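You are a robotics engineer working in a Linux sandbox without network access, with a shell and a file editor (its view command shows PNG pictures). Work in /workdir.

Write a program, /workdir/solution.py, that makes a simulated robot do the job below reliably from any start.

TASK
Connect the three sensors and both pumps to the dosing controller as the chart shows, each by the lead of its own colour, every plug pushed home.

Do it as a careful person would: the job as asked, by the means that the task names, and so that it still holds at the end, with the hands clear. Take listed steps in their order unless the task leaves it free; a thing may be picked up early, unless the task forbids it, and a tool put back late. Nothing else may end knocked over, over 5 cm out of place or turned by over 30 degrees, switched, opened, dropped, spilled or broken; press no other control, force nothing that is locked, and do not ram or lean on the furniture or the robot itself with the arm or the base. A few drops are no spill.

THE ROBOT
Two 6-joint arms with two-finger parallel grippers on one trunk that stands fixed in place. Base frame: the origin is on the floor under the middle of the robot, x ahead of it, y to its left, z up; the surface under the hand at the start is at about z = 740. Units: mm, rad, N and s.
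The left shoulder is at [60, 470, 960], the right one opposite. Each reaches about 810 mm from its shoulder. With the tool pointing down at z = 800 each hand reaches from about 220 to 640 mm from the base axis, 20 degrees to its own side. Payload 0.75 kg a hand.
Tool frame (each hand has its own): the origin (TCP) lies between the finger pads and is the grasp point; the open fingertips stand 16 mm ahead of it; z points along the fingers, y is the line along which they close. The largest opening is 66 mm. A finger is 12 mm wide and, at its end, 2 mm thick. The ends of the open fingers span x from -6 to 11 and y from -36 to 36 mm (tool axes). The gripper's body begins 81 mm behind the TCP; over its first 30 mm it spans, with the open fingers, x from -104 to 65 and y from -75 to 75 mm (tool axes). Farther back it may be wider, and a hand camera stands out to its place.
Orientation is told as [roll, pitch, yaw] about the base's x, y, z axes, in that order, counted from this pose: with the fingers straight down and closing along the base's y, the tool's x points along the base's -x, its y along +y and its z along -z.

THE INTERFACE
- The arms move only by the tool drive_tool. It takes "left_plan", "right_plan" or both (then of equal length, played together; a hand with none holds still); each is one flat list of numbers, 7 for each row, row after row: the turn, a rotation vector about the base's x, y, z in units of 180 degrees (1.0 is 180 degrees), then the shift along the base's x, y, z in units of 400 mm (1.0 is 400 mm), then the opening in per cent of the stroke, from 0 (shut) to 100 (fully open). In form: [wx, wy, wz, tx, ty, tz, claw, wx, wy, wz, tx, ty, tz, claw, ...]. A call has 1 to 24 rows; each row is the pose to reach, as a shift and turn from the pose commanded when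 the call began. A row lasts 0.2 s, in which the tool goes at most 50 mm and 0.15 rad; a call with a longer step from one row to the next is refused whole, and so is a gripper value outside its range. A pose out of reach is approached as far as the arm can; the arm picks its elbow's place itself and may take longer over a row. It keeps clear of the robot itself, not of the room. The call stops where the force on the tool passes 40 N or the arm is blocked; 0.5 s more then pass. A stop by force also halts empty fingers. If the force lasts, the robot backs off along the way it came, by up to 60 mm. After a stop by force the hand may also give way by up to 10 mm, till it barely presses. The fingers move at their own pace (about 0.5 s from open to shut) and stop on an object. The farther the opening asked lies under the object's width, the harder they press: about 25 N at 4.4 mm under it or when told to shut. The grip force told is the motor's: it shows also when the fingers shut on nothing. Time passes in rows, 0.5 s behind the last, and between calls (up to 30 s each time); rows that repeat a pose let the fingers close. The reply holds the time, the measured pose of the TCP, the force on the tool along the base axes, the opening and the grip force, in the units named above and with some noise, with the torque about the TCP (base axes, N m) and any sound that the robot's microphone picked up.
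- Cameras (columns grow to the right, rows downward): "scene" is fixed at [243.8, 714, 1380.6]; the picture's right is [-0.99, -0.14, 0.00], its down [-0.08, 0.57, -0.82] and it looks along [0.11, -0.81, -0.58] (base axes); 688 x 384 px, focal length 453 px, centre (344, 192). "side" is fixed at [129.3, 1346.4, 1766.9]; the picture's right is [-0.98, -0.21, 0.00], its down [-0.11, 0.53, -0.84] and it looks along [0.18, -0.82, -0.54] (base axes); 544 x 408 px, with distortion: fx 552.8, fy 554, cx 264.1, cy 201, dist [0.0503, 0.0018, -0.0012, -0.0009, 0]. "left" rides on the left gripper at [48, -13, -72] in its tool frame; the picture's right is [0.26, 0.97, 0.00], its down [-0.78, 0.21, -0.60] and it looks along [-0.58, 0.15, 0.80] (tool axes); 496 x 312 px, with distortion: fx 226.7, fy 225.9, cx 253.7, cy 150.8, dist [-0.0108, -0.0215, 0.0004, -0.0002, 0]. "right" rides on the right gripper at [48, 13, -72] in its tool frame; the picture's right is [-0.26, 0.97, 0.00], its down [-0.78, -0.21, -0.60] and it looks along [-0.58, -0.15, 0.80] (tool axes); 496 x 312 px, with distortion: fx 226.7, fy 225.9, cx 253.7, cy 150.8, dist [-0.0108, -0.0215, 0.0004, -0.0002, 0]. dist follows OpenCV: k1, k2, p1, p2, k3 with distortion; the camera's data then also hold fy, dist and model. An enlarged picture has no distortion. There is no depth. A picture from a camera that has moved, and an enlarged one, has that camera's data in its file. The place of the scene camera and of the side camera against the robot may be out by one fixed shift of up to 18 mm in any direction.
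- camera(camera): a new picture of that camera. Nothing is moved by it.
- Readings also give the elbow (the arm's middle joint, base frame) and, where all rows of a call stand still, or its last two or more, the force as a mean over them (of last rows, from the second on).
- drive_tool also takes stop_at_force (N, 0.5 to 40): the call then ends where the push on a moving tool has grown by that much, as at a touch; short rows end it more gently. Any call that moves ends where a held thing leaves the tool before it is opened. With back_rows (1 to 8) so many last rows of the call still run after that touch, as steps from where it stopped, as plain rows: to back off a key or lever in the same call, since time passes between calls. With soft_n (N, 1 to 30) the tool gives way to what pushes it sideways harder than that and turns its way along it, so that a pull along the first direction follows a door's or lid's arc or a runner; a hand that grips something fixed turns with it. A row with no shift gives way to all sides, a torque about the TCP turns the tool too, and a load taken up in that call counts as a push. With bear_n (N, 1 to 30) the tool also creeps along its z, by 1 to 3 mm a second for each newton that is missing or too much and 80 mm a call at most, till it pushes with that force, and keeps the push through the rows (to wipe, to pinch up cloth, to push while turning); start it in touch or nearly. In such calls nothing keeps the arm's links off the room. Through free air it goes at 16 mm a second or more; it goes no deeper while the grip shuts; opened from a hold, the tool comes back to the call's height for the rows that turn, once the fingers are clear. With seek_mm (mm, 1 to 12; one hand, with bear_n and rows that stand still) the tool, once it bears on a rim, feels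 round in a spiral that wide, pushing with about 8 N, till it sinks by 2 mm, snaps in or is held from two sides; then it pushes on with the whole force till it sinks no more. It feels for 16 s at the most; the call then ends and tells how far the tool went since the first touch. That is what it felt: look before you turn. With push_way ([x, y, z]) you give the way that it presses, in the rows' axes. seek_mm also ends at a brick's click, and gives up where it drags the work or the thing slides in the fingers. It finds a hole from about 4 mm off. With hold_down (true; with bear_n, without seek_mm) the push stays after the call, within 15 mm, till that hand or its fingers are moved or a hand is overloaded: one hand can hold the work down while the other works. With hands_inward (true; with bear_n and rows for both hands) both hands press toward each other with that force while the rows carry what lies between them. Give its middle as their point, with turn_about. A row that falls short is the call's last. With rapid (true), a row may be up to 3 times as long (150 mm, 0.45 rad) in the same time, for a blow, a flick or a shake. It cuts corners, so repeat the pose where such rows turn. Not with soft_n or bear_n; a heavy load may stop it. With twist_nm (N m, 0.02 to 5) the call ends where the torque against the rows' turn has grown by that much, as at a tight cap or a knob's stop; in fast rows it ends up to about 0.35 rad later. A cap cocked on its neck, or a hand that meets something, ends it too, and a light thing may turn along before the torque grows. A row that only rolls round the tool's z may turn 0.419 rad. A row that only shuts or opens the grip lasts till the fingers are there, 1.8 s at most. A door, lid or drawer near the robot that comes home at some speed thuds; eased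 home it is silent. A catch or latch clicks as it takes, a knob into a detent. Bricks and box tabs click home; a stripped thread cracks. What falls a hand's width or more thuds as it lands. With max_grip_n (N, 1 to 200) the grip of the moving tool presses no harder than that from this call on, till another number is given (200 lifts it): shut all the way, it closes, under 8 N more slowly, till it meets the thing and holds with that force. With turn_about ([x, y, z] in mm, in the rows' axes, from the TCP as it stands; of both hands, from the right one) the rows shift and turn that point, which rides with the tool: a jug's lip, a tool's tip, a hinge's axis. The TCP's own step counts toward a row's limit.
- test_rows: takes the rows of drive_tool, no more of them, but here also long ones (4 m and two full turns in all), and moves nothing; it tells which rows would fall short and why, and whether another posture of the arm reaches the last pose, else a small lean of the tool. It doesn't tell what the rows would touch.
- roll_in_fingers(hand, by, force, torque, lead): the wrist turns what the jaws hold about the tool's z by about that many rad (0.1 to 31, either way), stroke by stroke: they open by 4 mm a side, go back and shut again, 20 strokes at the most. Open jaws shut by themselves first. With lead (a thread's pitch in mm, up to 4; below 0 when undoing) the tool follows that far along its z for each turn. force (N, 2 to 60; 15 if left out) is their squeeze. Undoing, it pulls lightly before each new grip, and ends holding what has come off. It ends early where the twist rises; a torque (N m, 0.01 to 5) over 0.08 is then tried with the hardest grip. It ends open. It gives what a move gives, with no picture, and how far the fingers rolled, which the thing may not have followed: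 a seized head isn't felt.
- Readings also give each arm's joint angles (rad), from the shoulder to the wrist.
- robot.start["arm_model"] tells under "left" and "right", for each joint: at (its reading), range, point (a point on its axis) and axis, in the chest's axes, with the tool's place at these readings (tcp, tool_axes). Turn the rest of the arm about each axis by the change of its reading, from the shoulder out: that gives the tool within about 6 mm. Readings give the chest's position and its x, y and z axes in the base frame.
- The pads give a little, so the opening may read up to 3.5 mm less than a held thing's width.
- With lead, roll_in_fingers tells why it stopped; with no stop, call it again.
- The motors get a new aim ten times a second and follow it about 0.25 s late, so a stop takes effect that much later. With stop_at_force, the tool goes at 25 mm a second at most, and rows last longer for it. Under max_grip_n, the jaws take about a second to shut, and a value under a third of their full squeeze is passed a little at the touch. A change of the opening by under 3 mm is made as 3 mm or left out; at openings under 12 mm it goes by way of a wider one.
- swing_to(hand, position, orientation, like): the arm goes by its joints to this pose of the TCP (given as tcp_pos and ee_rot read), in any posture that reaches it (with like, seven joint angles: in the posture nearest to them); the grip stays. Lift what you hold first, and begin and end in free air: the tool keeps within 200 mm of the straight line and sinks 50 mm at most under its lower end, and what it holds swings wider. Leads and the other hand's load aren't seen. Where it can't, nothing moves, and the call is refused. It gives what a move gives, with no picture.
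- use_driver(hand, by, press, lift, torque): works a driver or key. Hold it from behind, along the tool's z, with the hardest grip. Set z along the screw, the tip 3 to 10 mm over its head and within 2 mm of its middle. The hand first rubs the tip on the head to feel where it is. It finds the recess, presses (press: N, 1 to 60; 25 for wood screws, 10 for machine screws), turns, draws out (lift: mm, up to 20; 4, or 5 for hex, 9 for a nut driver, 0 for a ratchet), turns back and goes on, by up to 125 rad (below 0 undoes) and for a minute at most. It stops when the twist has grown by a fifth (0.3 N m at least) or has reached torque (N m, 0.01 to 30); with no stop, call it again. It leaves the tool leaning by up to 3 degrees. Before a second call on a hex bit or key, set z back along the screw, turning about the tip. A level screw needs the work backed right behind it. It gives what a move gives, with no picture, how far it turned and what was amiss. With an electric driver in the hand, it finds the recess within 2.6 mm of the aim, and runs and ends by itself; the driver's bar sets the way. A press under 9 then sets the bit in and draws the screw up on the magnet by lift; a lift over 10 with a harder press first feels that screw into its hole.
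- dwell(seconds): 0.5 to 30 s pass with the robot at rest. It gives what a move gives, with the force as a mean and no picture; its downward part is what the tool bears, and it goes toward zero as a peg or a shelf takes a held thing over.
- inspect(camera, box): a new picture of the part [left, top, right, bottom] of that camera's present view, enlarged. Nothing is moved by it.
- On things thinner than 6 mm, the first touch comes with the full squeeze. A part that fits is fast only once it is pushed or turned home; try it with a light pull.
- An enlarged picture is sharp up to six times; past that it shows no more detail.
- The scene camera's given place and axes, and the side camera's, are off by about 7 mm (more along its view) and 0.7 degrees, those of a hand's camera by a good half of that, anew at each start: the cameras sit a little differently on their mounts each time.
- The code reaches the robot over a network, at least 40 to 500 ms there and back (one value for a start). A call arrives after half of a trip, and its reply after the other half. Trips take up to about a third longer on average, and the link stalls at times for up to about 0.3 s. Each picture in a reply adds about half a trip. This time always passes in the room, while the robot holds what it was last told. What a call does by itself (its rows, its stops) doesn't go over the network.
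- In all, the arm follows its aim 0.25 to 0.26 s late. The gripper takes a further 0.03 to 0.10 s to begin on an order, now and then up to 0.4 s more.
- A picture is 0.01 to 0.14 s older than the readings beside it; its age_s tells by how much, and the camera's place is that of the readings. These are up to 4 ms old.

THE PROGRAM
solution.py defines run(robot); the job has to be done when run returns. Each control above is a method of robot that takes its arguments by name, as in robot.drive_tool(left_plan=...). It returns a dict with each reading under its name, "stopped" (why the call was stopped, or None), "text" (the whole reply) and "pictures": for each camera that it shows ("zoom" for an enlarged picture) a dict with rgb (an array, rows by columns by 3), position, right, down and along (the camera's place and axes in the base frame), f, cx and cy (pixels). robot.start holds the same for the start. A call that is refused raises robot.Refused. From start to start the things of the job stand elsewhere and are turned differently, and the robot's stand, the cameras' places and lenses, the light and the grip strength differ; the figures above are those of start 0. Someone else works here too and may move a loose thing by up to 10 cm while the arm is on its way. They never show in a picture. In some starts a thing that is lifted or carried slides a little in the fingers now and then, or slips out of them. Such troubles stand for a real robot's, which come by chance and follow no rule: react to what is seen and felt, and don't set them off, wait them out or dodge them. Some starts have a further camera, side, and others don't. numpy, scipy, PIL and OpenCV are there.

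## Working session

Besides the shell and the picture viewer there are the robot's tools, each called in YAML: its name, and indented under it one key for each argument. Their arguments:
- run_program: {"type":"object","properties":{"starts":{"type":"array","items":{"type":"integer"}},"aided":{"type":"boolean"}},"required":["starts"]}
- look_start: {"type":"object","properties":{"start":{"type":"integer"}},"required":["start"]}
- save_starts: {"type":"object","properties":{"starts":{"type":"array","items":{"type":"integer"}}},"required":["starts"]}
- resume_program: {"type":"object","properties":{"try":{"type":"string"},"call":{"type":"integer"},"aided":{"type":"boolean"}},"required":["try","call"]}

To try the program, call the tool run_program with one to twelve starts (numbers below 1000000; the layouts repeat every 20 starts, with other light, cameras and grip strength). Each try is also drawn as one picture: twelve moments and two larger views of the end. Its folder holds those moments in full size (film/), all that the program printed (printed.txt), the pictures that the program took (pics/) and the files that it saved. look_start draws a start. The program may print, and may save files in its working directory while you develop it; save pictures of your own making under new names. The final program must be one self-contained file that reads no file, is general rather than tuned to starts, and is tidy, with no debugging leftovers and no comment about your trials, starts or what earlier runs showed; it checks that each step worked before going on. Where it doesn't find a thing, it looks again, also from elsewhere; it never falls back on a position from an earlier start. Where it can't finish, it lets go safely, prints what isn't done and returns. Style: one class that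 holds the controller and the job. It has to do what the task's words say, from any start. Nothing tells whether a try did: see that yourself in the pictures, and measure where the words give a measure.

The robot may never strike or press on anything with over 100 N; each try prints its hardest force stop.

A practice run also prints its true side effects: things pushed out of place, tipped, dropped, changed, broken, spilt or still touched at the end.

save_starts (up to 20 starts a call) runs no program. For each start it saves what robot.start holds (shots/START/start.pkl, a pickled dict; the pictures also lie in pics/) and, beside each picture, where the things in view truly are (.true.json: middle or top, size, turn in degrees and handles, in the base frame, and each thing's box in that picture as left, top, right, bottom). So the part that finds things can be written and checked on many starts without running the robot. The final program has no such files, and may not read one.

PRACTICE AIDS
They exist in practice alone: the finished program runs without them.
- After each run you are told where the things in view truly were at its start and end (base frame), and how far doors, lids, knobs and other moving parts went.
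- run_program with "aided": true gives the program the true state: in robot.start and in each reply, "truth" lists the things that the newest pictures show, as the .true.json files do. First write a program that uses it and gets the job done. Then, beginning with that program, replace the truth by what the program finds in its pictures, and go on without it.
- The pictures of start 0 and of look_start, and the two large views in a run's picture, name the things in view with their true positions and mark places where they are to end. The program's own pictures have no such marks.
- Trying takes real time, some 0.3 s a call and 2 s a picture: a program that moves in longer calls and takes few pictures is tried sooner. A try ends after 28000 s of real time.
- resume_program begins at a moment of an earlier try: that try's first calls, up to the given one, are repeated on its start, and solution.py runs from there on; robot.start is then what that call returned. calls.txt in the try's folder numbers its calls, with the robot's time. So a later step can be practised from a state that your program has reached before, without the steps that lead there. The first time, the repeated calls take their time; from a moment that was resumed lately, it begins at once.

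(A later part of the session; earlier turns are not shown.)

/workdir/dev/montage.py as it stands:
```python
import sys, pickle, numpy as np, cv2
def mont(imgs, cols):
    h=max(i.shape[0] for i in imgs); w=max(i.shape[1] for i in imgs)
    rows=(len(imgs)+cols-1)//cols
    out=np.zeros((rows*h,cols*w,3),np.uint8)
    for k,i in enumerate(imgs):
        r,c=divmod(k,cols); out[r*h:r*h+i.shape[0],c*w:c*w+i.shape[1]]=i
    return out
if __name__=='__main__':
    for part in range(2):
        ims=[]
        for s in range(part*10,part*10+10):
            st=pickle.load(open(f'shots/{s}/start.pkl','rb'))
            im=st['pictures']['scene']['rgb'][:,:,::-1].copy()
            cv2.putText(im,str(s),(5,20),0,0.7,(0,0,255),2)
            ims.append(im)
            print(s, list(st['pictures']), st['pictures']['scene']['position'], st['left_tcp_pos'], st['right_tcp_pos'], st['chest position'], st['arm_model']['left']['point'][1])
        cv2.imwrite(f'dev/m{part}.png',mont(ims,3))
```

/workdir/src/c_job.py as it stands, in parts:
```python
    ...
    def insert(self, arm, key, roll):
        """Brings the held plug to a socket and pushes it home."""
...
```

```bash
cd /workdir && sed -n 420,830p src/c_job.py
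```

```text
                raise RuntimeError("the fingers missed the cord")
        self.move(arm, raised(goal, 8), 15, via=[raised(tool, 15), raised(goal, 15)])
        self.release(arm)
        self.last_moved = plug.colour

    def pinch_cord(self, arm):
        """Holds a cord with about half the full squeeze; tells whether there is one."""
        self.set_opening(arm, CORD_WIDTH - 3.6)
        return self.reply[arm.name + "_grasp_force"] > 2

    def stays_slack(self, colour, place, length):
        """Whether a lead that is held this far from its loose end can go to a place without straining."""
        return all(np.linalg.norm(place[:3, 3] - carried(self.socket(key), -X * 40)) < CORD_LENGTH - length
                   for key in self.plugged if key[0] == colour)

    def tug_goal(self, arm, plug, tool, length):
        """Where to take a cord that is gripped this far from its plug, without straining its other end."""
        def openness(place):
            return min(place[0] - STAND_FRONT, -carried(inverse(self.row()), place)[0], 100)

        start, points, choices = plug.pose[:3, 3], hand_points(30), [(np.inf, None)]
        for shift in grid(range(-210, 211, 30), range(-210, 211, 30), (0,)):
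            goal = pose(shift) @ tool
            way = (goal[:3, 3] - start) * [1, 1, 0]
            distance = np.linalg.norm(way)
            drawn = distance - length
            if drawn < 90 and self.stays_slack(plug.colour, goal, length):
                end = pose(start + way / max(distance, 1) * max(drawn, 25), yaw=np.arctan2(-way[1], -way[0]))
                gain = openness(end[:3, 3]) + min(drawn, 70) / 2 - 60 * self.clutter(end)
                effort = self.strain(arm, raised(goal, 8), points) * 3 + np.linalg.norm(shift) / 7
                choices.append((effort - gain, goal))
        cost, goal = cheapest(choices)
        if cost == np.inf:
            raise RuntimeError("there is no room to draw the cord")
        return goal

    # ------------------------------------------------------------ putting a plug in

    def sight_socket(self, arm, key):
        """Looks at the held plug and its socket together; gives the socket's pose as the arm knows it."""
        view = self.look_at(arm, carried(arm.held, X * 4), 2.7)
        self.sight_rings(view, learn=False)
        self.measure_held(arm, key[0], view)
        return self.true_tool(arm, view.joints) @ inverse(view.tool) @ self.socket(key)

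    def tip_of(self, arm, target):
        """Where the tip of the held plug is in the frame of the socket that it is to go into."""
        plug = inverse(target.socket) @ self.true_tool(arm) @ arm.held
        return carried(plug, X * (HALF_LENGTH + PIN[target.colour]))

    def holding(self, arm, target, tip):
        """The tool's pose that puts the tip of the held plug at this place in the socket's frame."""
        return self.seated(target.socket @ pose(tip), target.colour, target.roll, 0) @ inverse(arm.held)

    def press(self, arm, target, tip, force, guided):
        """Goes toward a place and presses along the pin.

        Each joint is led ahead by what it will yield to the force and, when the hole guides
        the pin, by the friction that it meets on the straight way in.
        """
        tool = self.holding(arm, target, tip)
        start = self.joints_for(arm, pose(-3 * target.socket[:3, 0]) @ tool) if guided else arm.joints
        command, _ = self.command_for(arm, self.joints_for(arm, tool), start)
        point = arm.held @ pose(X * (HALF_LENGTH + PIN[target.colour]))
        levers = jacobian(lambda joints: forward(arm, joints) @ point, arm.joints)[:3]
        command += levers.T @ target.socket[:3, 0] * force / self.STIFFNESS
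        path = self.path_between(arm, arm.command, command, 2.5)[-12:]
        self.drive(arm, path + path[-1:])
        if self.width(arm) < NARROWEST_GRIP:
            raise RuntimeError("the plug has slipped out")

    def push_home(self, arm, target, aim):
        """Feels the pin into its hole and pushes it on, ever harder; tells whether it clicked home."""
        home, stalls, stops, tip = PIN[target.colour], 0, 0, self.tip_of(arm, target)
        self.clicked = False
        for _ in range(18):
            depth, off = tip[0], tip[1:] - aim
            if depth < 1.2:
                push = (3.5 + 2 * stalls, *(aim - 0.5 * off * bool(stalls))), 0, False
            elif depth < 3.5 and stalls % 2 and np.linalg.norm(off) > 0.7:
                push = (depth + 2, *(aim - 0.5 * off)), 3, False
            elif depth < home - 5.5:
                push = (depth + 3, *(aim + 0.4 * off)), 6 + 4 * stalls, True
            else:
                push = (depth + 1.5, *(aim + 0.8 * off)), 13 + 4 * stalls, True
            self.press(arm, target, *push)
            tip = self.tip_of(arm, target)
            if self.clicked:
                self.seat(arm, target)
                return True
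            gain = tip[0] - depth
            stalls = 0 if gain > 2.5 else stalls + (gain < 1)
            stops += bool(self.reply["stopped"])
            patience = 2 if stops > 1 or tip[0] > home + 0.5 else np.interp(tip[0], (1.2, 3.5), (2, 5))
            if (gain < 1 and stalls > patience) or np.linalg.norm(tip[1:] - aim) > 4:
                break
            if gain < 1 and stalls == 2 and tip[0] > 4:
                self.rock(arm, target)
        return False

    def rock(self, arm, target):
        """Rocks a plug that binds in its hole, so that it settles between the fingers."""
        pivot, tool = target.socket @ pose(X * 3), self.holding(arm, target, self.tip_of(arm, target))
        for pitch in (4, -4, 0):
            self.move(arm, pivot @ pose(pitch=pitch * DEG) @ inverse(pivot) @ tool)

    def seat(self, arm, target):
        """Pushes a plug that is past its catch on, until it bears firmly on the socket."""
        for force in (12, 15, 18, 21):
            depth, *off = self.tip_of(arm, target)
            self.press(arm, target, (depth + 1, *np.multiply(0.8, off)), force, True)
            firm = force >= 18 or -self.force(arm) @ target.socket[:3, 0] > 22
            if self.reply["stopped"] or (firm and self.tip_of(arm, target)[0] - depth < 0.6):
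                break

    def line_up(self, arm, key, target, aim):
        """Brings the pin to just before its hole, looking again while the plug shifts in the fingers."""
        for _ in range(4):
            for depth in (-17, -8):
                self.move(arm, self.holding(arm, target, (depth, *aim)))
            held = arm.held
            target.socket = self.sight_socket(arm, key)
            if np.linalg.norm(change_between(held, arm.held) * [1, 1, 1, 30, 30, 30]) < 3.5:
                break
            cost, target.roll = self.best_roll(arm, key, arm.held)
            if cost == np.inf:
                raise RuntimeError("the plug has turned too far in the fingers")
        self.move(arm, self.holding(arm, target, (-2.5, *aim)))

    def shed_cord(self, arm, target):
        """Draws the plug back and points its pin down, so that a cord that lies across the pin slides off."""
        points, choices = self.outline(arm, 0), []
        for back, height, pitch in grid((80, 120, 160, 200), (50, 80), (60, 45, 30)):
            tool = target.socket @ pose((-back, 0, height), pitch=pitch * DEG) @ inverse(arm.held)
            choices.append((self.strain(arm, tool, points) + (back - height) / 60 - pitch / 8, tool))
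        cost, tool = cheapest(choices)
        self.move(arm, self.holding(arm, target, (-45, 0, 20)), 15)
        if cost < np.inf:
            self.travel(arm, tool, 20)

    def insert(self, arm, key, roll):
        """Brings the held plug to a socket and pushes it home."""
        target = Record(socket=self.socket(key), colour=key[0], roll=roll)
        for aims in ([(0, 0.3)], [(0, 0.3), (0.8, 1.0)], [(0, 0.3), (-0.8, -0.6)]):
            self.travel(arm, self.holding(arm, target, (-42, 0, 30)), 20)
            self.sight_rings(self.look_at(arm, (0, 0, 15), 1.4))
            target.socket = self.socket(key)
            self.move(arm, self.holding(arm, target, (-26, 0, 3)), 15)
            for aim in np.array(aims):
                self.line_up(arm, key, target, aim)
                home = self.push_home(arm, target, aim)
                self.ease_off(arm)
                if home:
                    self.plugged[key] = target.roll
                    return
                self.draw_out(arm, target)
            self.shed_cord(arm, target)
        raise RuntimeError("the plug does not go in")

    def draw_out(self, arm, target):
        """Draws the pin straight back out of its hole."""
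        self.move(arm, self.holding(arm, target, (-10, *self.tip_of(arm, target)[1:])), 4)

    def ease_off(self, arm):
        """Takes the push off the arm, where it stands."""
        self.drive(arm, self.path_between(arm, arm.command, arm.joints + arm.lag[:, 0], 8.0)[-20:])

    def release(self, arm):
        """Opens the fingers and draws them straight back."""
        self.set_opening(arm, 30)
        arm.held = None
        clear = self.true_tool(arm) @ pose(-Z * 30)
        self.move(arm, self.stepped_back(arm, clear, clear[2, 3] + 25), 15, via=[clear])

    def connect(self, plan):
        """Takes a plug to its socket, unless it has to be freed or gripped anew first."""
        self.snags[plan.plug.colour] += 1
        if not self.close_look(plan):
            plan = self.plan_for(plan.plug)
            if plan.arm is None or not self.close_look(plan):
                raise RuntimeError("the plug does not lie as it seemed to")
        arm, key, plug = plan.arm, plan.key, plan.plug
        picky = self.tugs[plug.colour, len(self.open_sockets(plug.colour))] < 3
        if (picky and plug.covered) or not self.pick(plan, picky):
            self.tug(plug)
            return
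        cost, roll = self.best_roll(arm, key, arm.held)
        if cost > 10:
            self.lay_down(arm, key)
            return
        self.insert(arm, key, roll)
        self.release(arm)
        gap = self.gap_seen(arm, key)
        if gap is not None and gap > GAP_WANTED:
            self.check(key)

    # ------------------------------------------------------------ making sure that a plug is home

    def gap_seen(self, arm, key):
        """How far a plug stands out of its socket: infinite if the socket is empty, None if unclear."""
        view = self.look_at(arm, carried(inverse(self.true_tool(arm)) @ self.socket(key), -X * 8), 2.2)
        ring = self.sight_rings(view).get(key, 0)
        socket, fits = self.socket(key), []
        front = grid((HALF_LENGTH,), (-HALF_WIDTH, HALF_WIDTH), (-HALF_WIDTH, HALF_WIDTH))
        for yaw in (0, 0.17, -0.17):
            home = self.seated(socket @ pose(X * 5, yaw=yaw), key[0], self.plugged.get(key, 0), PIN[key[0]] - 5)
            for back, roll in itertools.product((0, 5, 10), (0, 0.5, -0.5)):
                guess = home @ pose(-X * back, roll=roll)
                plug, quality = fit_plug(view, key[0], guess, (3, 0.5, 0.5, 0.2, 0.02, 0.02))
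                gap = SUNK[key[0]] - carried(inverse(socket) @ plug, front)[:, 0].min()
                fits.append((quality - back / 100 - abs(yaw) / 2, gap))
            if max(fits)[0] > 0.6:
                break
        quality, gap = max(fits)
        if ring and quality > 0.42:
            return gap
        return np.inf if ring > 40 else None

    def gap_of(self, key):
        """Looks at a plug, from other sides if need be; one that stays unclear counts as a little out."""
        for turn in (0, 40, -40):
            stances = [(abs(aside) / 20 + abs(tilt - 22) / 10, arm, tilt, turn + aside)
                       for arm in self.arms.values() for tilt in (22, 32, 12) for aside in (0, 20, -20)]
            arm = self.go_to_see(self.socket(key)[:3, 3], 165, stances)
            gap = self.gap_seen(arm, key) if arm else None
            if gap is not None:
                return gap
        return 2 * GAP_ALLOWED

    def put_right(self, key, gap, anew):
        """Takes hold of a plug in its socket and pushes it on, or draws it out and puts it in anew."""
        grips = [inverse(grip_on_plug(0, tilt, 0)) for tilt in (22, 12, 32)]
        cost, roll, arm, held = cheapest([(*self.best_roll(arm, key, held), arm, held)
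                                          for arm in self.arms.values() for held in grips])
        if cost == np.inf:
            raise RuntimeError("the plug can't be reached")
        depth = PIN[key[0]] - gap

        def above(height):
            return self.seated(self.socket(key), key[0], roll, depth) @ inverse(held) @ pose(-Z * height)

        arm.opening = 28
        self.travel(arm, above(48))
        self.sight_rings(self.look_at(arm, (0, 0, 50), 1.6))
        self.lower(arm, above)
        if self.set_opening(arm, 0) < NARROWEST_GRIP:
            del self.plugged[key]
            raise RuntimeError("the plug is not in its socket")
        arm.held, self.plugged[key] = held, roll
        target = Record(socket=self.socket(key), colour=key[0], roll=roll)
        target.socket = target.socket @ pose(self.tip_of(arm, target) - X * depth)
        if anew:
            self.draw_out(arm, target)
            del self.plugged[key]
            self.shed_cord(arm, target)
            self.insert(arm, key, roll)
        elif gap < 3:
            self.seat(arm, target)
        else:
            self.push_home(arm, target, np.zeros(2))
        self.ease_off(arm)
        self.release(arm)

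    def check(self, key):
        """Makes sure that a plug is home, by a push or by plugging it anew; tells whether it was so."""
        for anew in (False, True):
            gap = self.gap_of(key)
            if gap == np.inf:
                self.plugged.pop(key, None)
                break
            self.plugged.setdefault(key, 0)
            if gap <= (GAP_ALLOWED if key in self.pushed_again else GAP_WANTED):
                return not anew
            self.pushed_again.add(key)
            self.put_right(key, gap, anew)
        return False

    # ------------------------------------------------------------ putting a plug aside

    def clutter(self, place):
        """The share of the table round a plug's pose that leads covered when it was last seen."""
        points = carried(place, grid(range(-24, 29, 4), range(-24, 25, 4), (-4,)))
        shares = np.full(len(points), 0.1)
        for view in self.table_views[::-1]:
            seen = self.in_clear_view(view, points)
            shares[seen] = sampled(view.cords, project(view, points)[None])[0][seen]
        return shares.mean()

    def lay_down(self, arm, key):
        """Lays the held plug on a free place from which it can be taken to its socket."""
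        grip = grip_on_plug(0, 22, 0)
        taker = min(self.arms.values(), key=lambda other: self.best_roll(other, key, inverse(grip))[0])
        points, choices = hand_points(30), []
        for back, along, yaw in grid((100, 130, 160, 200, 240), range(-270, 271, 30), range(-90, 91, 30)):
            place = self.socket(key) @ pose((-back, along, 7 - SOCKET_HEIGHT), yaw=yaw * DEG)
            cost = self.strain(arm, place @ inverse(arm.held), points)
            cost += self.strain(taker, place @ grip, points)
            if cost < np.inf and self.stays_slack(key[0], place, 30):
                cost += 30 * self.clutter(place) + (back + abs(yaw)) / 150 + (along / 150) ** 2
                choices.append((cost, place))
        if not choices:
            raise RuntimeError("there is no place to lay the plug down")
        place = cheapest(choices)[1]
        tool = place @ inverse(arm.held)
        self.travel(arm, raised(tool, 55), 20)
        self.move(arm, raised(tool, 12), 15)
        self.move(arm, raised(tool, 1), 6)
        self.release(arm)
        self.expect_plug(key[0], place)
        self.last_moved = key[0]

    def expect_plug(self, colour, place):
        """Notes where to look for a plug that has left the fingers."""
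        self.loose.append(Record(colour=colour, pose=place, quality=0.8, fresh=False, covered=False,
                                 crowding=0, shift=0, opening=28))

    def put_back(self, arm, key):
        """Draws the held plug away from the sockets and lays it down."""
        tool = self.true_tool(arm)
        back = 20 * self.row()[:3, 0] * (carried(inverse(self.row()), tool[:3, 3])[0] > -70)
        self.move(arm, self.stepped_back(arm, pose(-back) @ tool, 815), 10, via=[pose(-back) @ tool])
        self.lay_down(arm, key)

    def note_lost(self, key, place):
        """A plug that left the fingers is sought below this place; near its socket, that is checked first."""
        self.expect_plug(key[0], pose((*place[:2, 3], TABLE + 7), yaw=heading(place)))
        if np.linalg.norm(place[:3, 3] - self.socket(key)[:3, 3]) < 45:
            self.plugged[key] = 0

    def let_go(self, key):
        """After a step that failed: puts down whatever a hand holds, and lifts the hand clear."""
        self.unsettle()
        for arm in self.arms.values():
            if arm.held is not None and key not in self.plugged:
                if self.width(arm) > NARROWEST_GRIP and self.attempt(self.put_back, arm, key):
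                    continue
                if arm.held is not None:
                    self.note_lost(key, self.true_tool(arm) @ arm.held)
            if arm.opening < CORD_WIDTH or self.true_tool(arm)[2, 3] < TABLE + 65:
                self.attempt(self.release, arm)

    # ------------------------------------------------------------ the job

    def attempt(self, step, *arguments):
        """Runs a step; gives False, and prints why, if it goes wrong."""
        try:
            return step(*arguments) is not False
        except (RuntimeError, ValueError, self.robot.Refused) as trouble:
            print(f"{step.__name__.replace('_', ' ')}: {trouble}")
            return False

    def prepare(self, first):
        """Calibrates each arm, and has it look for the leads of the devices on its side."""
        for side in (first, -first):
            self.calibrate(next(arm for arm in self.arms.values() if arm.side == side))
            self.search([colour for colour in HUE if SOCKETS[colour, "device"] * side > 0], thorough=False)

    def next_plug(self):
        """Connects one more plug, or at least brings one to a better place."""
        plan = self.choose()
        if plan.arm is None or self.snags[plan.plug.colour] > 1:
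            self.setbacks[plan.plug.colour] += 0.5
            worked = self.attempt(self.tug, plan.plug)
        else:
            worked = self.attempt(self.connect, plan)
            self.failed_grips += [(plan.key, plan.arm.name, plan.tilt)] * (not worked)
        if not worked:
            self.setbacks[plan.plug.colour] += 1
            self.let_go(plan.key)
            if plan.key in self.plugged:
                self.was_home(plan.key)

    def was_home(self, key):
        """Checks a plug, and leaves the hands clear if that goes wrong."""
        home = self.attempt(self.check, key)
        if not home:
            self.let_go(key)
        return home

    def check_all(self):
        """Looks at every socket; gives those whose plugs were not home."""
        side = 1 if self.arms["left"].working else -1
        return [key for key in sorted(SOCKETS, key=lambda key: -side * SOCKETS[key]) if not self.was_home(key)]

    def work(self):
        """Connects the plugs and looks them over, until all are home; gives those that are not."""
        steps, doubtful = 0, []
        for rounds in range(MOST_ROUNDS):
            while (len(self.plugged) < len(SOCKETS) and self.vain_searches <= rounds
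                   and steps < MOST_STEPS and self.jolts < MOST_JOLTS):
                steps += 1
                self.attempt(self.next_plug)
            doubtful = self.check_all()
            if not doubtful or self.jolts >= MOST_JOLTS:
                break
        return doubtful

    def run(self):
        ready = any(self.attempt(self.prepare, first) for first in (1, -1, 1, -1))
        left = self.work() if ready else list(SOCKETS)
        for arm in self.arms.values():
            self.attempt(self.park, arm)
        for colour, end in left:
            where = DEVICE[colour] if end == "device" else end
            print(f"not done: the {colour} lead is not home in the {where}")
        if not left:
            print("all ten plugs are home")


def run(robot):
    Wiring(robot).run()
```

```bash
cd /workdir && cat dev/pics.py; ls runs/065_start9019/pics | wc -l; ls runs/065_start9019/pics | head -5; sed -n 1,6p runs/065_start9019/calls.txt | cut -c1-250; grep -n -i "click\|stop\|thud" runs/065_start9019/calls.txt | cut -c1-200 | head -60
```

```text
import sys,glob,cv2,numpy as np
sys.path.insert(0,'dev')
from montage import mont
run,a,b=sys.argv[1],int(sys.argv[2]),int(sys.argv[3]); step=int(sys.argv[4]) if len(sys.argv)>4 else 1
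fs=sorted(glob.glob(f'runs/{run}/pics/*zoom*.png'),key=lambda f:int(f.split('/')[-1].split('_')[0]))[a:b:step]
ims=[]
for k,f in enumerate(fs):
    im=cv2.resize(cv2.imread(f),(310,195),interpolation=cv2.INTER_AREA); cv2.putText(im,f'{a+k*step} '+f.split('/')[-1][:4],(3,14),0,0.5,(0,0,255)); ims.append(im)
cv2.imwrite('dev/m.png',mont(ims,5))
512
000_left.json
000_left.png
000_right.json
000_right.png
000_scene.json
1 3.0 s drive_tool
2 5.4 s drive_tool
3 5.8 s inspect
4 7.8 s drive_tool
5 8.2 s inspect
6 10.5 s drive_tool
```

```bash
cd /workdir && ls runs/065_start9019/pics/*.png | xargs -n1 basename | tr '\n' ' ' | cut -c1-1500; echo; ls runs/065_start9019/pics/*zoom*.png | wc -l; cat dev/montage.py; sed -n 1,200p dev/debug.py
```

```text
000_left.png 000_right.png 000_scene.png 000_side.png 004_zoom.png 006_zoom.png 009_zoom.png 011_zoom.png 014_zoom.png 016_zoom.png 019_zoom.png 021_zoom.png 025_zoom.png 027_zoom.png 030_zoom.png 033_zoom.png 035_zoom.png 038_zoom.png 040_zoom.png 043_zoom.png 052_zoom.png 055_zoom.png 057_zoom.png 062_zoom.png 076_zoom.png 078_zoom.png 081_zoom.png 090_zoom.png 092_zoom.png 095_zoom.png 099_zoom.png 1001_zoom.png 1004_zoom.png 1006_zoom.png 1018_zoom.png 1021_zoom.png 1023_zoom.png 1031_zoom.png 1033_zoom.png 1035_zoom.png 1039_zoom.png 1052_zoom.png 1054_zoom.png 1056_zoom.png 1058_zoom.png 1060_zoom.png 1063_zoom.png 1065_zoom.png 1067_zoom.png 1069_zoom.png 1071_zoom.png 1073_zoom.png 130_zoom.png 135_zoom.png 145_zoom.png 147_zoom.png 155_zoom.png 157_zoom.png 160_zoom.png 164_zoom.png 183_zoom.png 187_zoom.png 189_zoom.png 197_zoom.png 199_zoom.png 201_zoom.png 205_zoom.png 226_zoom.png 230_zoom.png 232_zoom.png 238_zoom.png 241_zoom.png 243_zoom.png 247_zoom.png 258_zoom.png 261_zoom.png 264_zoom.png 270_zoom.png 272_zoom.png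 274_zoom.png 279_zoom.png 291_zoom.png 294_zoom.png 296_zoom.png 302_zoom.png 304_zoom.png 306_zoom.png 311_zoom.png 324_zoom.png 326_zoom.png 330_zoom.png 333_zoom.png 345_zoom.png 347_zoom.png 354_zoom.png 356_zoom.png 365_zoom.png 367_zoom.png 375_zoom.png 377_zoom.png 379_zoom.png 383_zoom.png 395_zoom.png 398_zoom.png 400_zoom.png 407_zoom.png 409_zoom.png 411_zoom.png 416_zoom.png 433_zoom.png 436_zoom.png 438_zoom.png 446_zoom.png 448_zoom

252
import sys, pickle, numpy as np, cv2
def mont(imgs, cols):
    h=max(i.shape[0] for i in imgs); w=max(i.shape[1] for i in imgs)
    rows=(len(imgs)+cols-1)//cols
    out=np.zeros((rows*h,cols*w,3),np.uint8)
    for k,i in enumerate(imgs):
        r,c=divmod(k,cols); out[r*h:r*h+i.shape[0],c*w:c*w+i.shape[1]]=i
    return out
if __name__=='__main__':
    for part in range(2):
        ims=[]
        for s in range(part*10,part*10+10):
            st=pickle.load(open(f'shots/{s}/start.pkl','rb'))
            im=st['pictures']['scene']['rgb'][:,:,::-1].copy()
            cv2.putText(im,str(s),(5,20),0,0.7,(0,0,255),2)
            ims.append(im)
            print(s, list(st['pictures']), st['pictures']['scene']['position'], st['left_tcp_pos'], st['right_tcp_pos'], st['chest position'], st['arm_model']['left']['point'][1])
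        cv2.imwrite(f'dev/m{part}.png',mont(ims,3))


# ================================================================ development hooks
import pickle, time, copy, traceback, os
np.set_printoptions(suppress=True, precision=1, linewidth=200)
LOG = []; DRIVES = []; STATES = {}; _T0 = time.time(); _OUT = open("dbg.txt", "w")
def dbg(*a):
    print(*a, file=_OUT, flush=True)
def _wrap(name, after=None, before=None):
    if not hasattr(Wiring, name): return
    old = getattr(Wiring, name)
    def new(self, *a, **k):
        if before: before(self, *a, **k)
        try: r = old(self, *a, **k)
        except RuntimeError as e:
            if not hasattr(e, "told"): e.told = 1; dbg(f"XX c{self.robot._n} t{self.reply['t']} {name}: {e}")
            raise
        if after: after(self, r, *a, **k)
        return r
    new.__name__ = name; setattr(Wiring, name, new)
def _look(self, view, arm, box=None):
    view.n = len(LOG); view.t = self.reply.get("t"); view.call = self.robot._n; view.truth = self.reply.get("truth")
    view.unknowns = self.unknowns.copy(); view.held = arm.held; view.kind = traceback.extract_stack()[-3].name
    if view.kind == "look_at": view.kind = traceback.extract_stack()[-4].name
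    LOG.append(view)
_wrap("look", _look)
def _key(k): return k[0][:2] + k[1][0]
def _rings(self, seen, view, **k):
    d = change_between(self.true_tool(view.arm, view.joints), view.tool); view.seen = seen; view.unknowns = self.unknowns.copy()
    dbg(f"  rings v{view.n}", {_key(k): v for k, v in seen.items()}, "local", d[:3], d[3:] / DEG, "row", self.unknowns[36:39], round(self.unknowns[39] / DEG, 2))
_wrap("sight_rings", _rings)
def _move(self, r, arm, tool, *a, **k):
    d = change_between(tool, self.true_tool(arm))
    dbg(f"    move {arm.name} c{self.robot._n} t{self.reply['t']} to", tool[:3, 3], "err", d[:3], d[3:] / DEG, "F", self.reply[arm.name + "_ft_force"], "via" * bool(k.get("via") or len(a) > 1 and a[1]))
_wrap("move", _move)
def _drive(self, r, arm, path, **k):
    DRIVES.append(dict(call=self.robot._n, arm=arm.name, joints=arm.joints.copy(), command=arm.command.copy(), lag=arm.lag.copy(), options=k, reply={a: b for a, b in self.reply.items() if a != 'pictures'}))
    extra = [l for l in self.reply["text"].split("\n") if not l.startswith(("t:", "left", "right", "chest", "stops so far", "hardest"))]
    if extra: dbg(f"  !! c{self.robot._n} t{self.reply['t']}", extra)
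_wrap("drive", _drive)
def _plug(p): return f"{p.colour[:2]}({p.pose[0,3]:.0f},{p.pose[1,3]:.0f},{p.pose[2,3]:.0f} h{heading(p.pose)/DEG:.0f} q{p.quality:.2f} c{p.crowding:.1f}{'C' * bool(getattr(p, 'covered', 0))}{'*' * p.fresh})"
_wrap("note_plugs", lambda s, r, v: dbg(f"  table v{v.n}", *map(_plug, s.loose)))
_wrap("calibrate_mount", lambda s, r, arm, v: dbg("mount", arm.name, r, s.unknowns[arm.slots][12:15]))
_wrap("calibrate", lambda s, r, arm: dbg("calibrated", arm.name, s.unknowns[arm.slots][:12] / DEG, s.unknowns[arm.slots][12:15]))
_wrap("choose", lambda s, p: dbg(f"PLAN c{s.robot._n} t{s.reply['t']}", _key(p.key), p.arm and p.arm.name, _plug(p.plug), p.arm and f"lean {p.lean} tilt {p.tilt} cost {p.cost:.1f}"), lambda s: snap(s))
_wrap("close_look", lambda s, r, p: (setattr(LOG[-1], "plug", p.plug.pose), dbg(f"  close v{LOG[-1].n}", _plug(p.plug), p.plug.shift, p.plug.opening)))
_wrap("set_opening", lambda s, w, arm, o, *a: dbg(f"  jaws {o} -> {w}", s.reply[arm.name + "_grasp_force"]))
_caught = other_lead_caught
def other_lead_caught(view, *a):
    r = _caught(view, *a)
    if r: dbg(f" CAUGHT v{view.n}")
    return r
_lifted = other_lead_lifted
def other_lead_lifted(views, *a):
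    r = _lifted(views, *a)
    if r: dbg(f" CAUGHT lifted v{views[1].n}")
    return r
_cord_shift = cord_shift
def cord_shift(far, near, *a):
    r = _cord_shift(far, near, *a); dbg(f"  cord shift v{near.n}", r); return r
_FIT = []; _fit_plug = fit_plug
def fit_plug(*a, **k):
    r = _fit_plug(*a, **k); _FIT.append(r); return r
def _held(s, r, arm, colour, v):
    d = inverse(v.held) @ arm.held; v.plug = v.tool @ arm.held; v.colour = colour
    dbg(f"  held v{v.n} q{max(f[1] for f in _FIT):.2f} n{len(_FIT)} change", d[:3, 3], rotation_vector(d[:3, :3]) / DEG)
_wrap("measure_held", _held, lambda *a: _FIT.clear())
_wrap("push_home", lambda s, r, *a: dbg("  PUSH", r), lambda s, arm, target, aim: dbg("  push from", s.tip_of(arm, target), "aim", aim))
_wrap("press", lambda s, r, arm, target, tip, force, guided: dbg(f"   press c{s.robot._n} f{force:.0f}{'g' * guided} want", np.array(tip), "tip", s.tip_of(arm, target), "F", s.reply[arm.name + "_ft_force"]))
_wrap("insert", None, lambda s, arm, key, roll: (snap(s), dbg(f" INSERT c{s.robot._n}", _key(key), "roll", roll)))
def _home(s, r, arm, key):
    v = LOG[-1]; p, q = max(_FIT, key=lambda f: f[1]); v.plug = p; d = inverse(s.seated(s.socket(key), key[0], s.plugged.get(key, 0), PIN[key[0]])) @ p
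    dbg(f" HOME v{v.n}", _key(key), r if r is None else round(r, 1), f"q{q:.2f} ring {getattr(v, 'seen', {}).get(key)}", d[:3, 3], rotation_vector(d[:3, :3]) / DEG)
_wrap("gap_seen", _home, lambda *a: _FIT.clear())
for _n in ("pick", "connect", "go_round", "let_go", "prepare", "check", "next_plug", "release", "put_back"): _wrap(_n)
_wrap("rock", None, lambda s, *a: dbg(f" ROCK c{s.robot._n}"))
_wrap("shed_cord", None, lambda s, *a: dbg(f" SHED c{s.robot._n}"))
_wrap("lay_down", None, lambda s, arm, key: dbg(f" LAY c{s.robot._n}", _key(key)))
_wrap("put_right", None, lambda s, key, gap, anew: dbg(f" AGAIN c{s.robot._n}", _key(key), round(gap, 1), "ANEW" * anew))
_wrap("tug", None, lambda s, p: dbg(f" TUG c{s.robot._n}", _plug(p)))
_old_grips = Wiring.cord_grips
def _grips(s, view, plug):
    r = list(_old_grips(s, view, plug)); b = cheapest(r + [(np.inf, None, None, np.eye(4), 0)])
    dbg(f"  cord grips v{view.n}", len(r) // 20, "best", round(b[0], 1), b[3][:3, 3], b[4]); return r
Wiring.cord_grips = _grips
_wrap("tug_goal", lambda s, g, arm, p, tool, length: dbg("  tug", arm.name, tool[:3, 3], "to", g[:3, 3], "length", length))
_wrap("check_all", None, lambda s: (snap(s), dbg(f"CHECK c{s.robot._n} t{s.reply['t']}")))
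def snap(j):
    d = {k: v for k, v in vars(j).items() if k not in ("robot", "prepare")}
    d["reply"] = {k: v for k, v in j.reply.items() if k != "pictures"}
    d["table_views"] = [Record(**{**vars(v), "image": np.zeros(v.image.shape[:2] + (0,)), "cords": v.cords.astype(np.uint8)}) for v in j.table_views]
    import zlib; STATES[j.robot._n] = zlib.compress(pickle.dumps(d))
def restore(robot, run, call):
    import glob, zlib
    states, start = pickle.load(open(glob.glob(f"/workdir/runs/{run}*/states.pkl")[0], "rb"))
    class Proxy:
        def __getattr__(self, k): return getattr(robot, k)
    p = Proxy(); p.start = start
    j = Wiring(p); vars(j).update(pickle.loads(zlib.decompress(states[call])))
    assert abs(j.reply["t"] - robot.start["t"]) < 0.7, (j.reply["t"], robot.start["t"], "resume from the snapshot's number less one")
    if not isinstance(j.failed_grips, list): j.failed_grips = []
    for q in j.loose:
        if not hasattr(q, "eye"): q.fresh = False
    for v in j.table_views: v.cords = v.cords.astype(np.float32)
    return j
def save(job):
    out = []
    for v in LOG:
        d = dict(vars(v)); d["rgb"] = np.clip(v.image * v.arm.white + 0.5, 0, 255).astype(np.uint8); d["white"] = v.arm.white; d["arm"] = v.arm.name; del d["image"]; d.pop("cords", 0); out.append(d)
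    pickle.dump(dict(views=out, start={k: v for k, v in job.robot.start.items()}, unknowns=job.unknowns, drives=DRIVES), open("log.pkl", "wb"))
    pickle.dump((STATES, job.robot.start), open("states.pkl", "wb"))
    dbg("END plugged", len(job.plugged), "setbacks", dict(+job.setbacks), "calls", job.robot._n, "t", job.reply["t"], "wall", round(time.time() - _T0), "cpu", round(time.process_time()))
RESUME = None
def run(robot):
    resumed = RESUME and robot.start["t"] > 1
    job = restore(robot, *RESUME) if resumed else Wiring(robot)
    if resumed: job.prepare = lambda *a: None
    try: job.run()
    except Exception: dbg(traceback.format_exc()); raise
    finally: vars(job).pop("prepare", 0); save(job)
```

```bash
cd /workdir && python3 dev/pics.py 065_start9019 12 47 1 && cp dev/m.png dev/m_a.png && python3 dev/pics.py 065_start9019 47 82 1 && cp dev/m.png dev/m_b.png
```

```text
(no output)
```

View /workdir/dev/m_a.png

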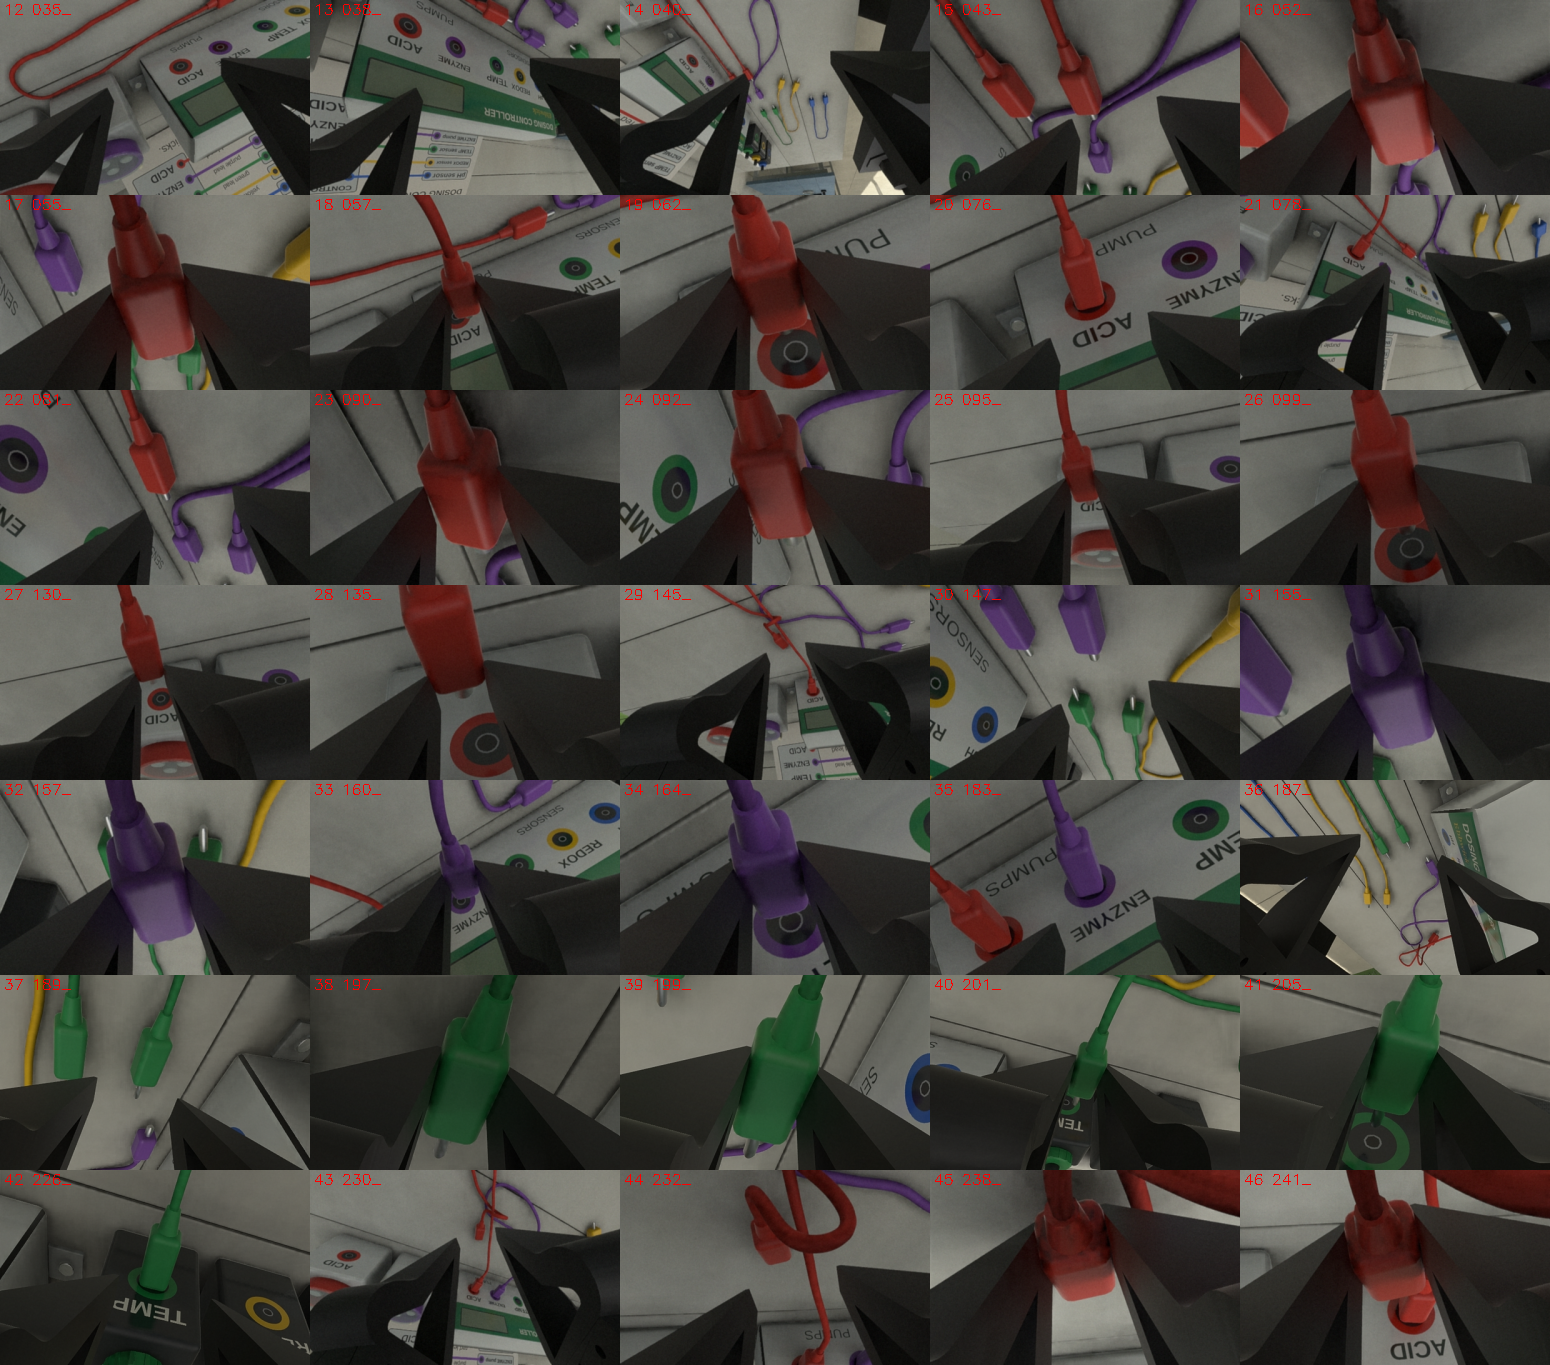

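```bash
cd /workdir && cat > dev/pics2.py <<'E'
import sys,glob,cv2,numpy as np
sys.path.insert(0,'dev')
from montage import mont
run,a,b=sys.argv[1],int(sys.argv[2]),int(sys.argv[3]); step=int(sys.argv[4]) if len(sys.argv)>4 else 1
fs=sorted(glob.glob(f'runs/{run}/pics/*zoom*.png'),key=lambda f:int(f.split('/')[-1].split('_')[0]))[a:b:step]
ims=[]
for k,f in enumerate(fs):
    im=cv2.resize(cv2.imread(f),(222,140),interpolation=cv2.INTER_AREA); im=np.clip(im*1.35,0,255).astype(np.uint8); cv2.putText(im,f'{a+k*step} '+f.split('/')[-1][:4],(3,12),0,0.45,(0,255,255)); ims.append(im)
cv2.imwrite('dev/m.png',mont(ims,7))
E
python3 dev/pics2.py 065_start9019 47 117 1
```

```text
(no output)
```

View /workdir/dev/m.png

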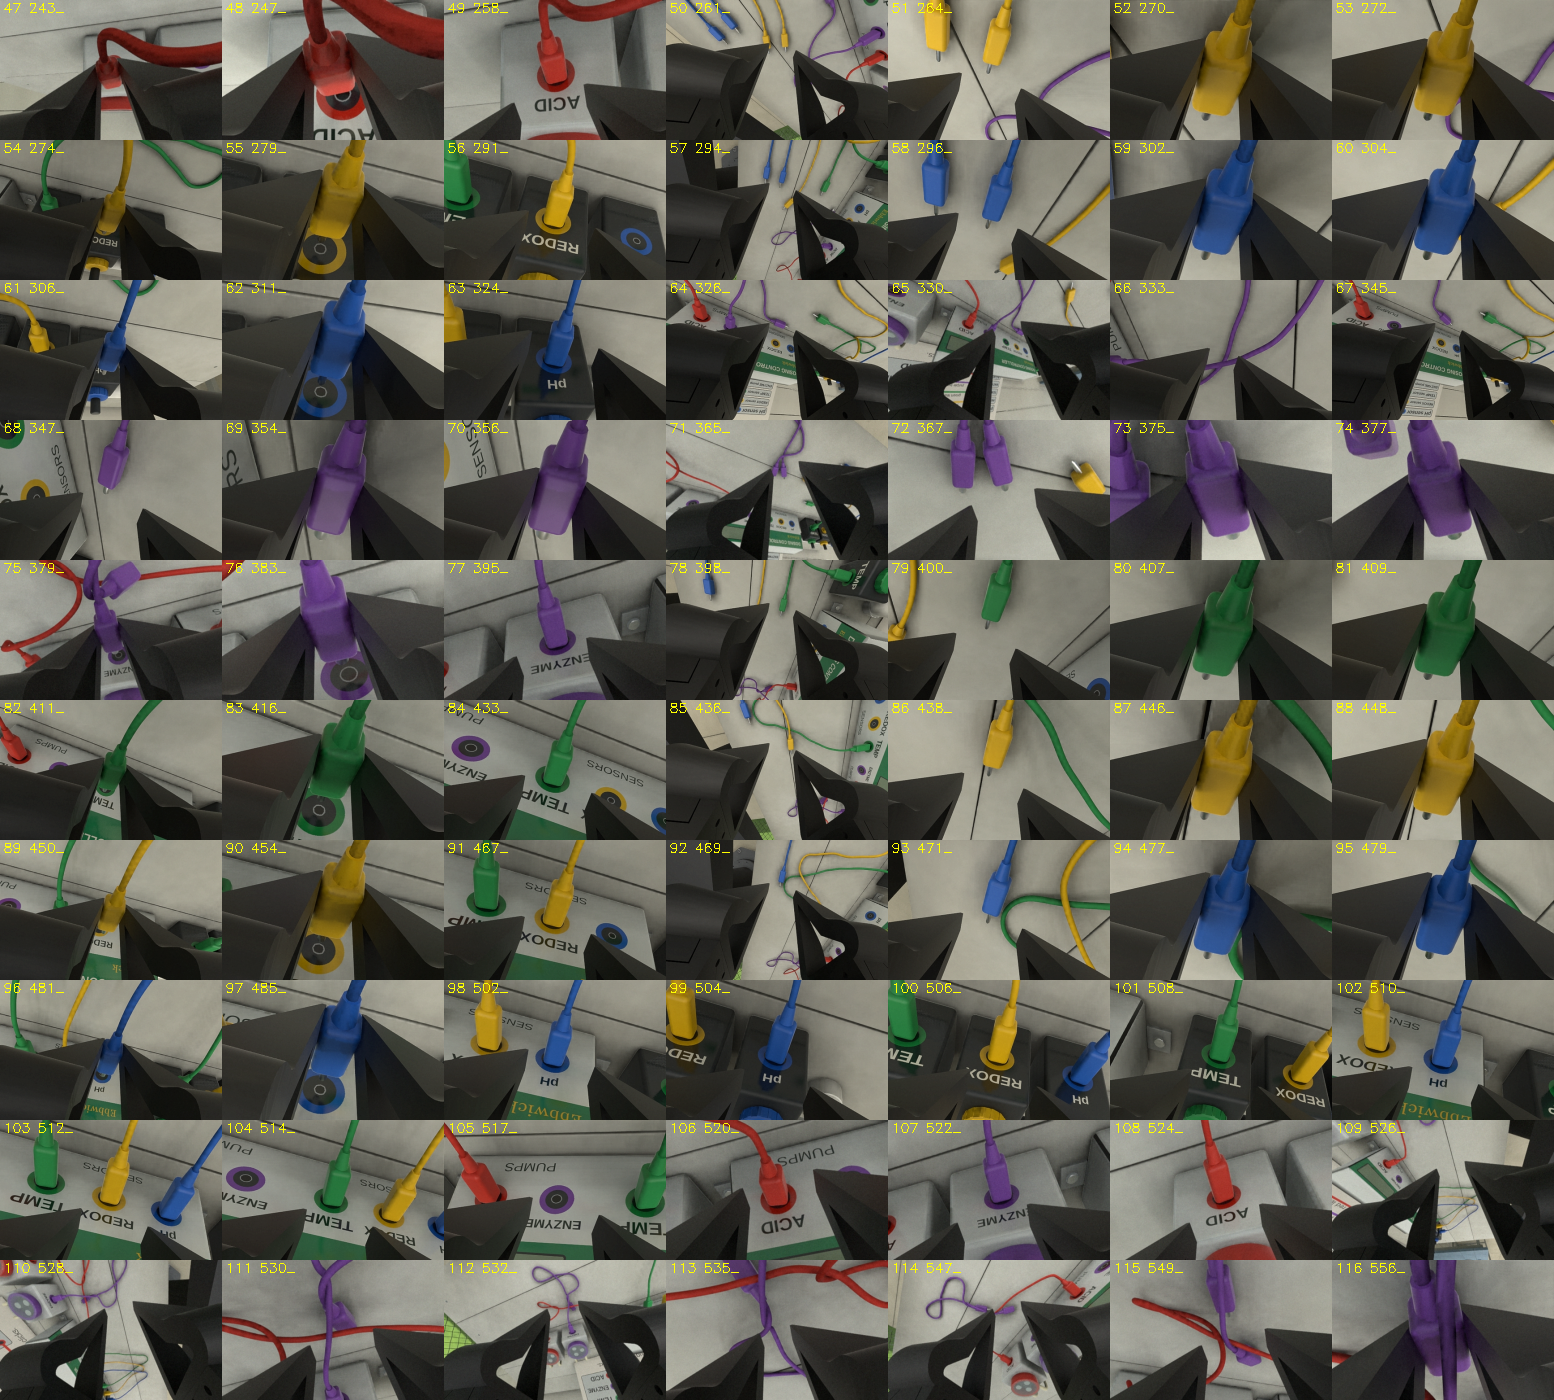

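```bash
cd /workdir && python3 - <<'E'
import cv2,sys,numpy as np
sys.path.insert(0,'dev')
from montage import mont
ims=[np.clip(cv2.resize(cv2.imread(f'runs/065_start9019/pics/{n}_zoom.png'),(620,390))*1.3,0,255).astype(np.uint8) for n in (326,330,333,345,365,379)]
cv2.imwrite('dev/m_a.png',mont(ims,2))
E
python3 dev/pics2.py 065_start9019 117 187 1; grep -n "def cord_behind" -A42 src/a_head.py;  grep -n "def cord_shift" -A25 src/a_head.py
```

```text
533:def cord_behind(view, plug):
534-    """Bare places along the cord of a lying plug, as (length of cord, pose), as far as it can be followed."""
535-    mask = coloured(view.image, plug.colour).astype(np.float32)
536-    place = np.r_[carried(plug.pose, -X * (HALF_LENGTH + BOOT))[:2], TABLE + 3]
537-    course, turns, trail, hidden = heading(plug.pose), np.arange(-45, 46, 5) * DEG, [], 0
538-    for length in range(32, 352, 8):
539-        ways = -np.c_[np.cos(course + turns), np.sin(course + turns), 0 * turns]
540-        pixels = project(view, place + ways[:, None] * np.arange(2, 17, 2)[:, None])
541-        cover = (sampled(mask, pixels) * in_picture(view, pixels)).mean(1)
542-        best = np.argmax(cover - 0.1 * np.abs(turns))
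543-        hidden = hidden + 1 if cover[best] < 0.35 else 0
544-        if hidden > 5:
545-            break
546-        course, place = course + turns[best], place + 8 * ways[best]
547-        if cover[best] > 0.6 and length % 16:
548-            trail.append((length, pose(place, yaw=course)))
549-    return trail
550-
551-
552-def cord_shift(far, near, colour, place):
553-    """How far a place on a cord, which may be off the table, truly lies from where the far view put it."""
554-    sight = (far.camera[:3, 3] - place[:3, 3]) / (far.camera[2, 3] - place[2, 3])
555-    heights, asides, _ = grid(range(0, 46, 3), range(-4, 5), (0,)).T
556-    shifts = np.outer(heights, sight) + np.outer(asides, place[:3, 1])
557-    points = shifts[:, None] + carried(place, grid(range(-6, 7, 2), (-2, 0, 2), (0,)))
558-    cover = sampled(coloured(near.image, colour).astype(np.float32), project(near, points)).mean(1)
559-    return shifts[np.argmax(cover - heights / 200 - np.abs(asides) / 30)]
560-
561-
562-def cords_in(view):
563-    """A mask of all that has the colour of a lead."""
564-    return np.any([coloured(view.image, colour, 0.35) for colour in HUE], axis=0).astype(np.float32)
565-
566-
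567-def note_room(view, cords, plug):
568-    """Notes whether a cord lies across a plug, and where the fingers fit best beside it."""
569-    def pixels(points):
570-        return project(view, carried(plug.pose, points))
571-
572-    own = np.zeros(cords.shape, np.uint8)
573-    for part in PLUG_PARTS:
574-        cv2.fillConvexPoly(own, cv2.convexHull(pixels(part).round().astype(np.int32)), 1)
575-    own = cv2.dilate(own, np.ones((3, 3)), iterations=int(1 + 0.5 * scale_at(view, plug.pose[:3, 3])))
552:def cord_shift(far, near, colour, place):
553-    """How far a place on a cord, which may be off the table, truly lies from where the far view put it."""
554-    sight = (far.camera[:3, 3] - place[:3, 3]) / (far.camera[2, 3] - place[2, 3])
555-    heights, asides, _ = grid(range(0, 46, 3), range(-4, 5), (0,)).T
556-    shifts = np.outer(heights, sight) + np.outer(asides, place[:3, 1])
557-    points = shifts[:, None] + carried(place, grid(range(-6, 7, 2), (-2, 0, 2), (0,)))
558-    cover = sampled(coloured(near.image, colour).astype(np.float32), project(near, points)).mean(1)
559-    return shifts[np.argmax(cover - heights / 200 - np.abs(asides) / 30)]
560-
561-
562-def cords_in(view):
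563-    """A mask of all that has the colour of a lead."""
564-    return np.any([coloured(view.image, colour, 0.35) for colour in HUE], axis=0).astype(np.float32)
565-
566-
567-def note_room(view, cords, plug):
568-    """Notes whether a cord lies across a plug, and where the fingers fit best beside it."""
569-    def pixels(points):
570-        return project(view, carried(plug.pose, points))
571-
572-    own = np.zeros(cords.shape, np.uint8)
573-    for part in PLUG_PARTS:
574-        cv2.fillConvexPoly(own, cv2.convexHull(pixels(part).round().astype(np.int32)), 1)
575-    own = cv2.dilate(own, np.ones((3, 3)), iterations=int(1 + 0.5 * scale_at(view, plug.pose[:3, 3])))
576-    own_cord = cords * coloured(view.image, plug.colour) * (1 - own)
577-    flanks = np.array([pixels(grid(range(-12, 13), side * np.arange(10, 19), (2,))) for side in (1, -1)])
```

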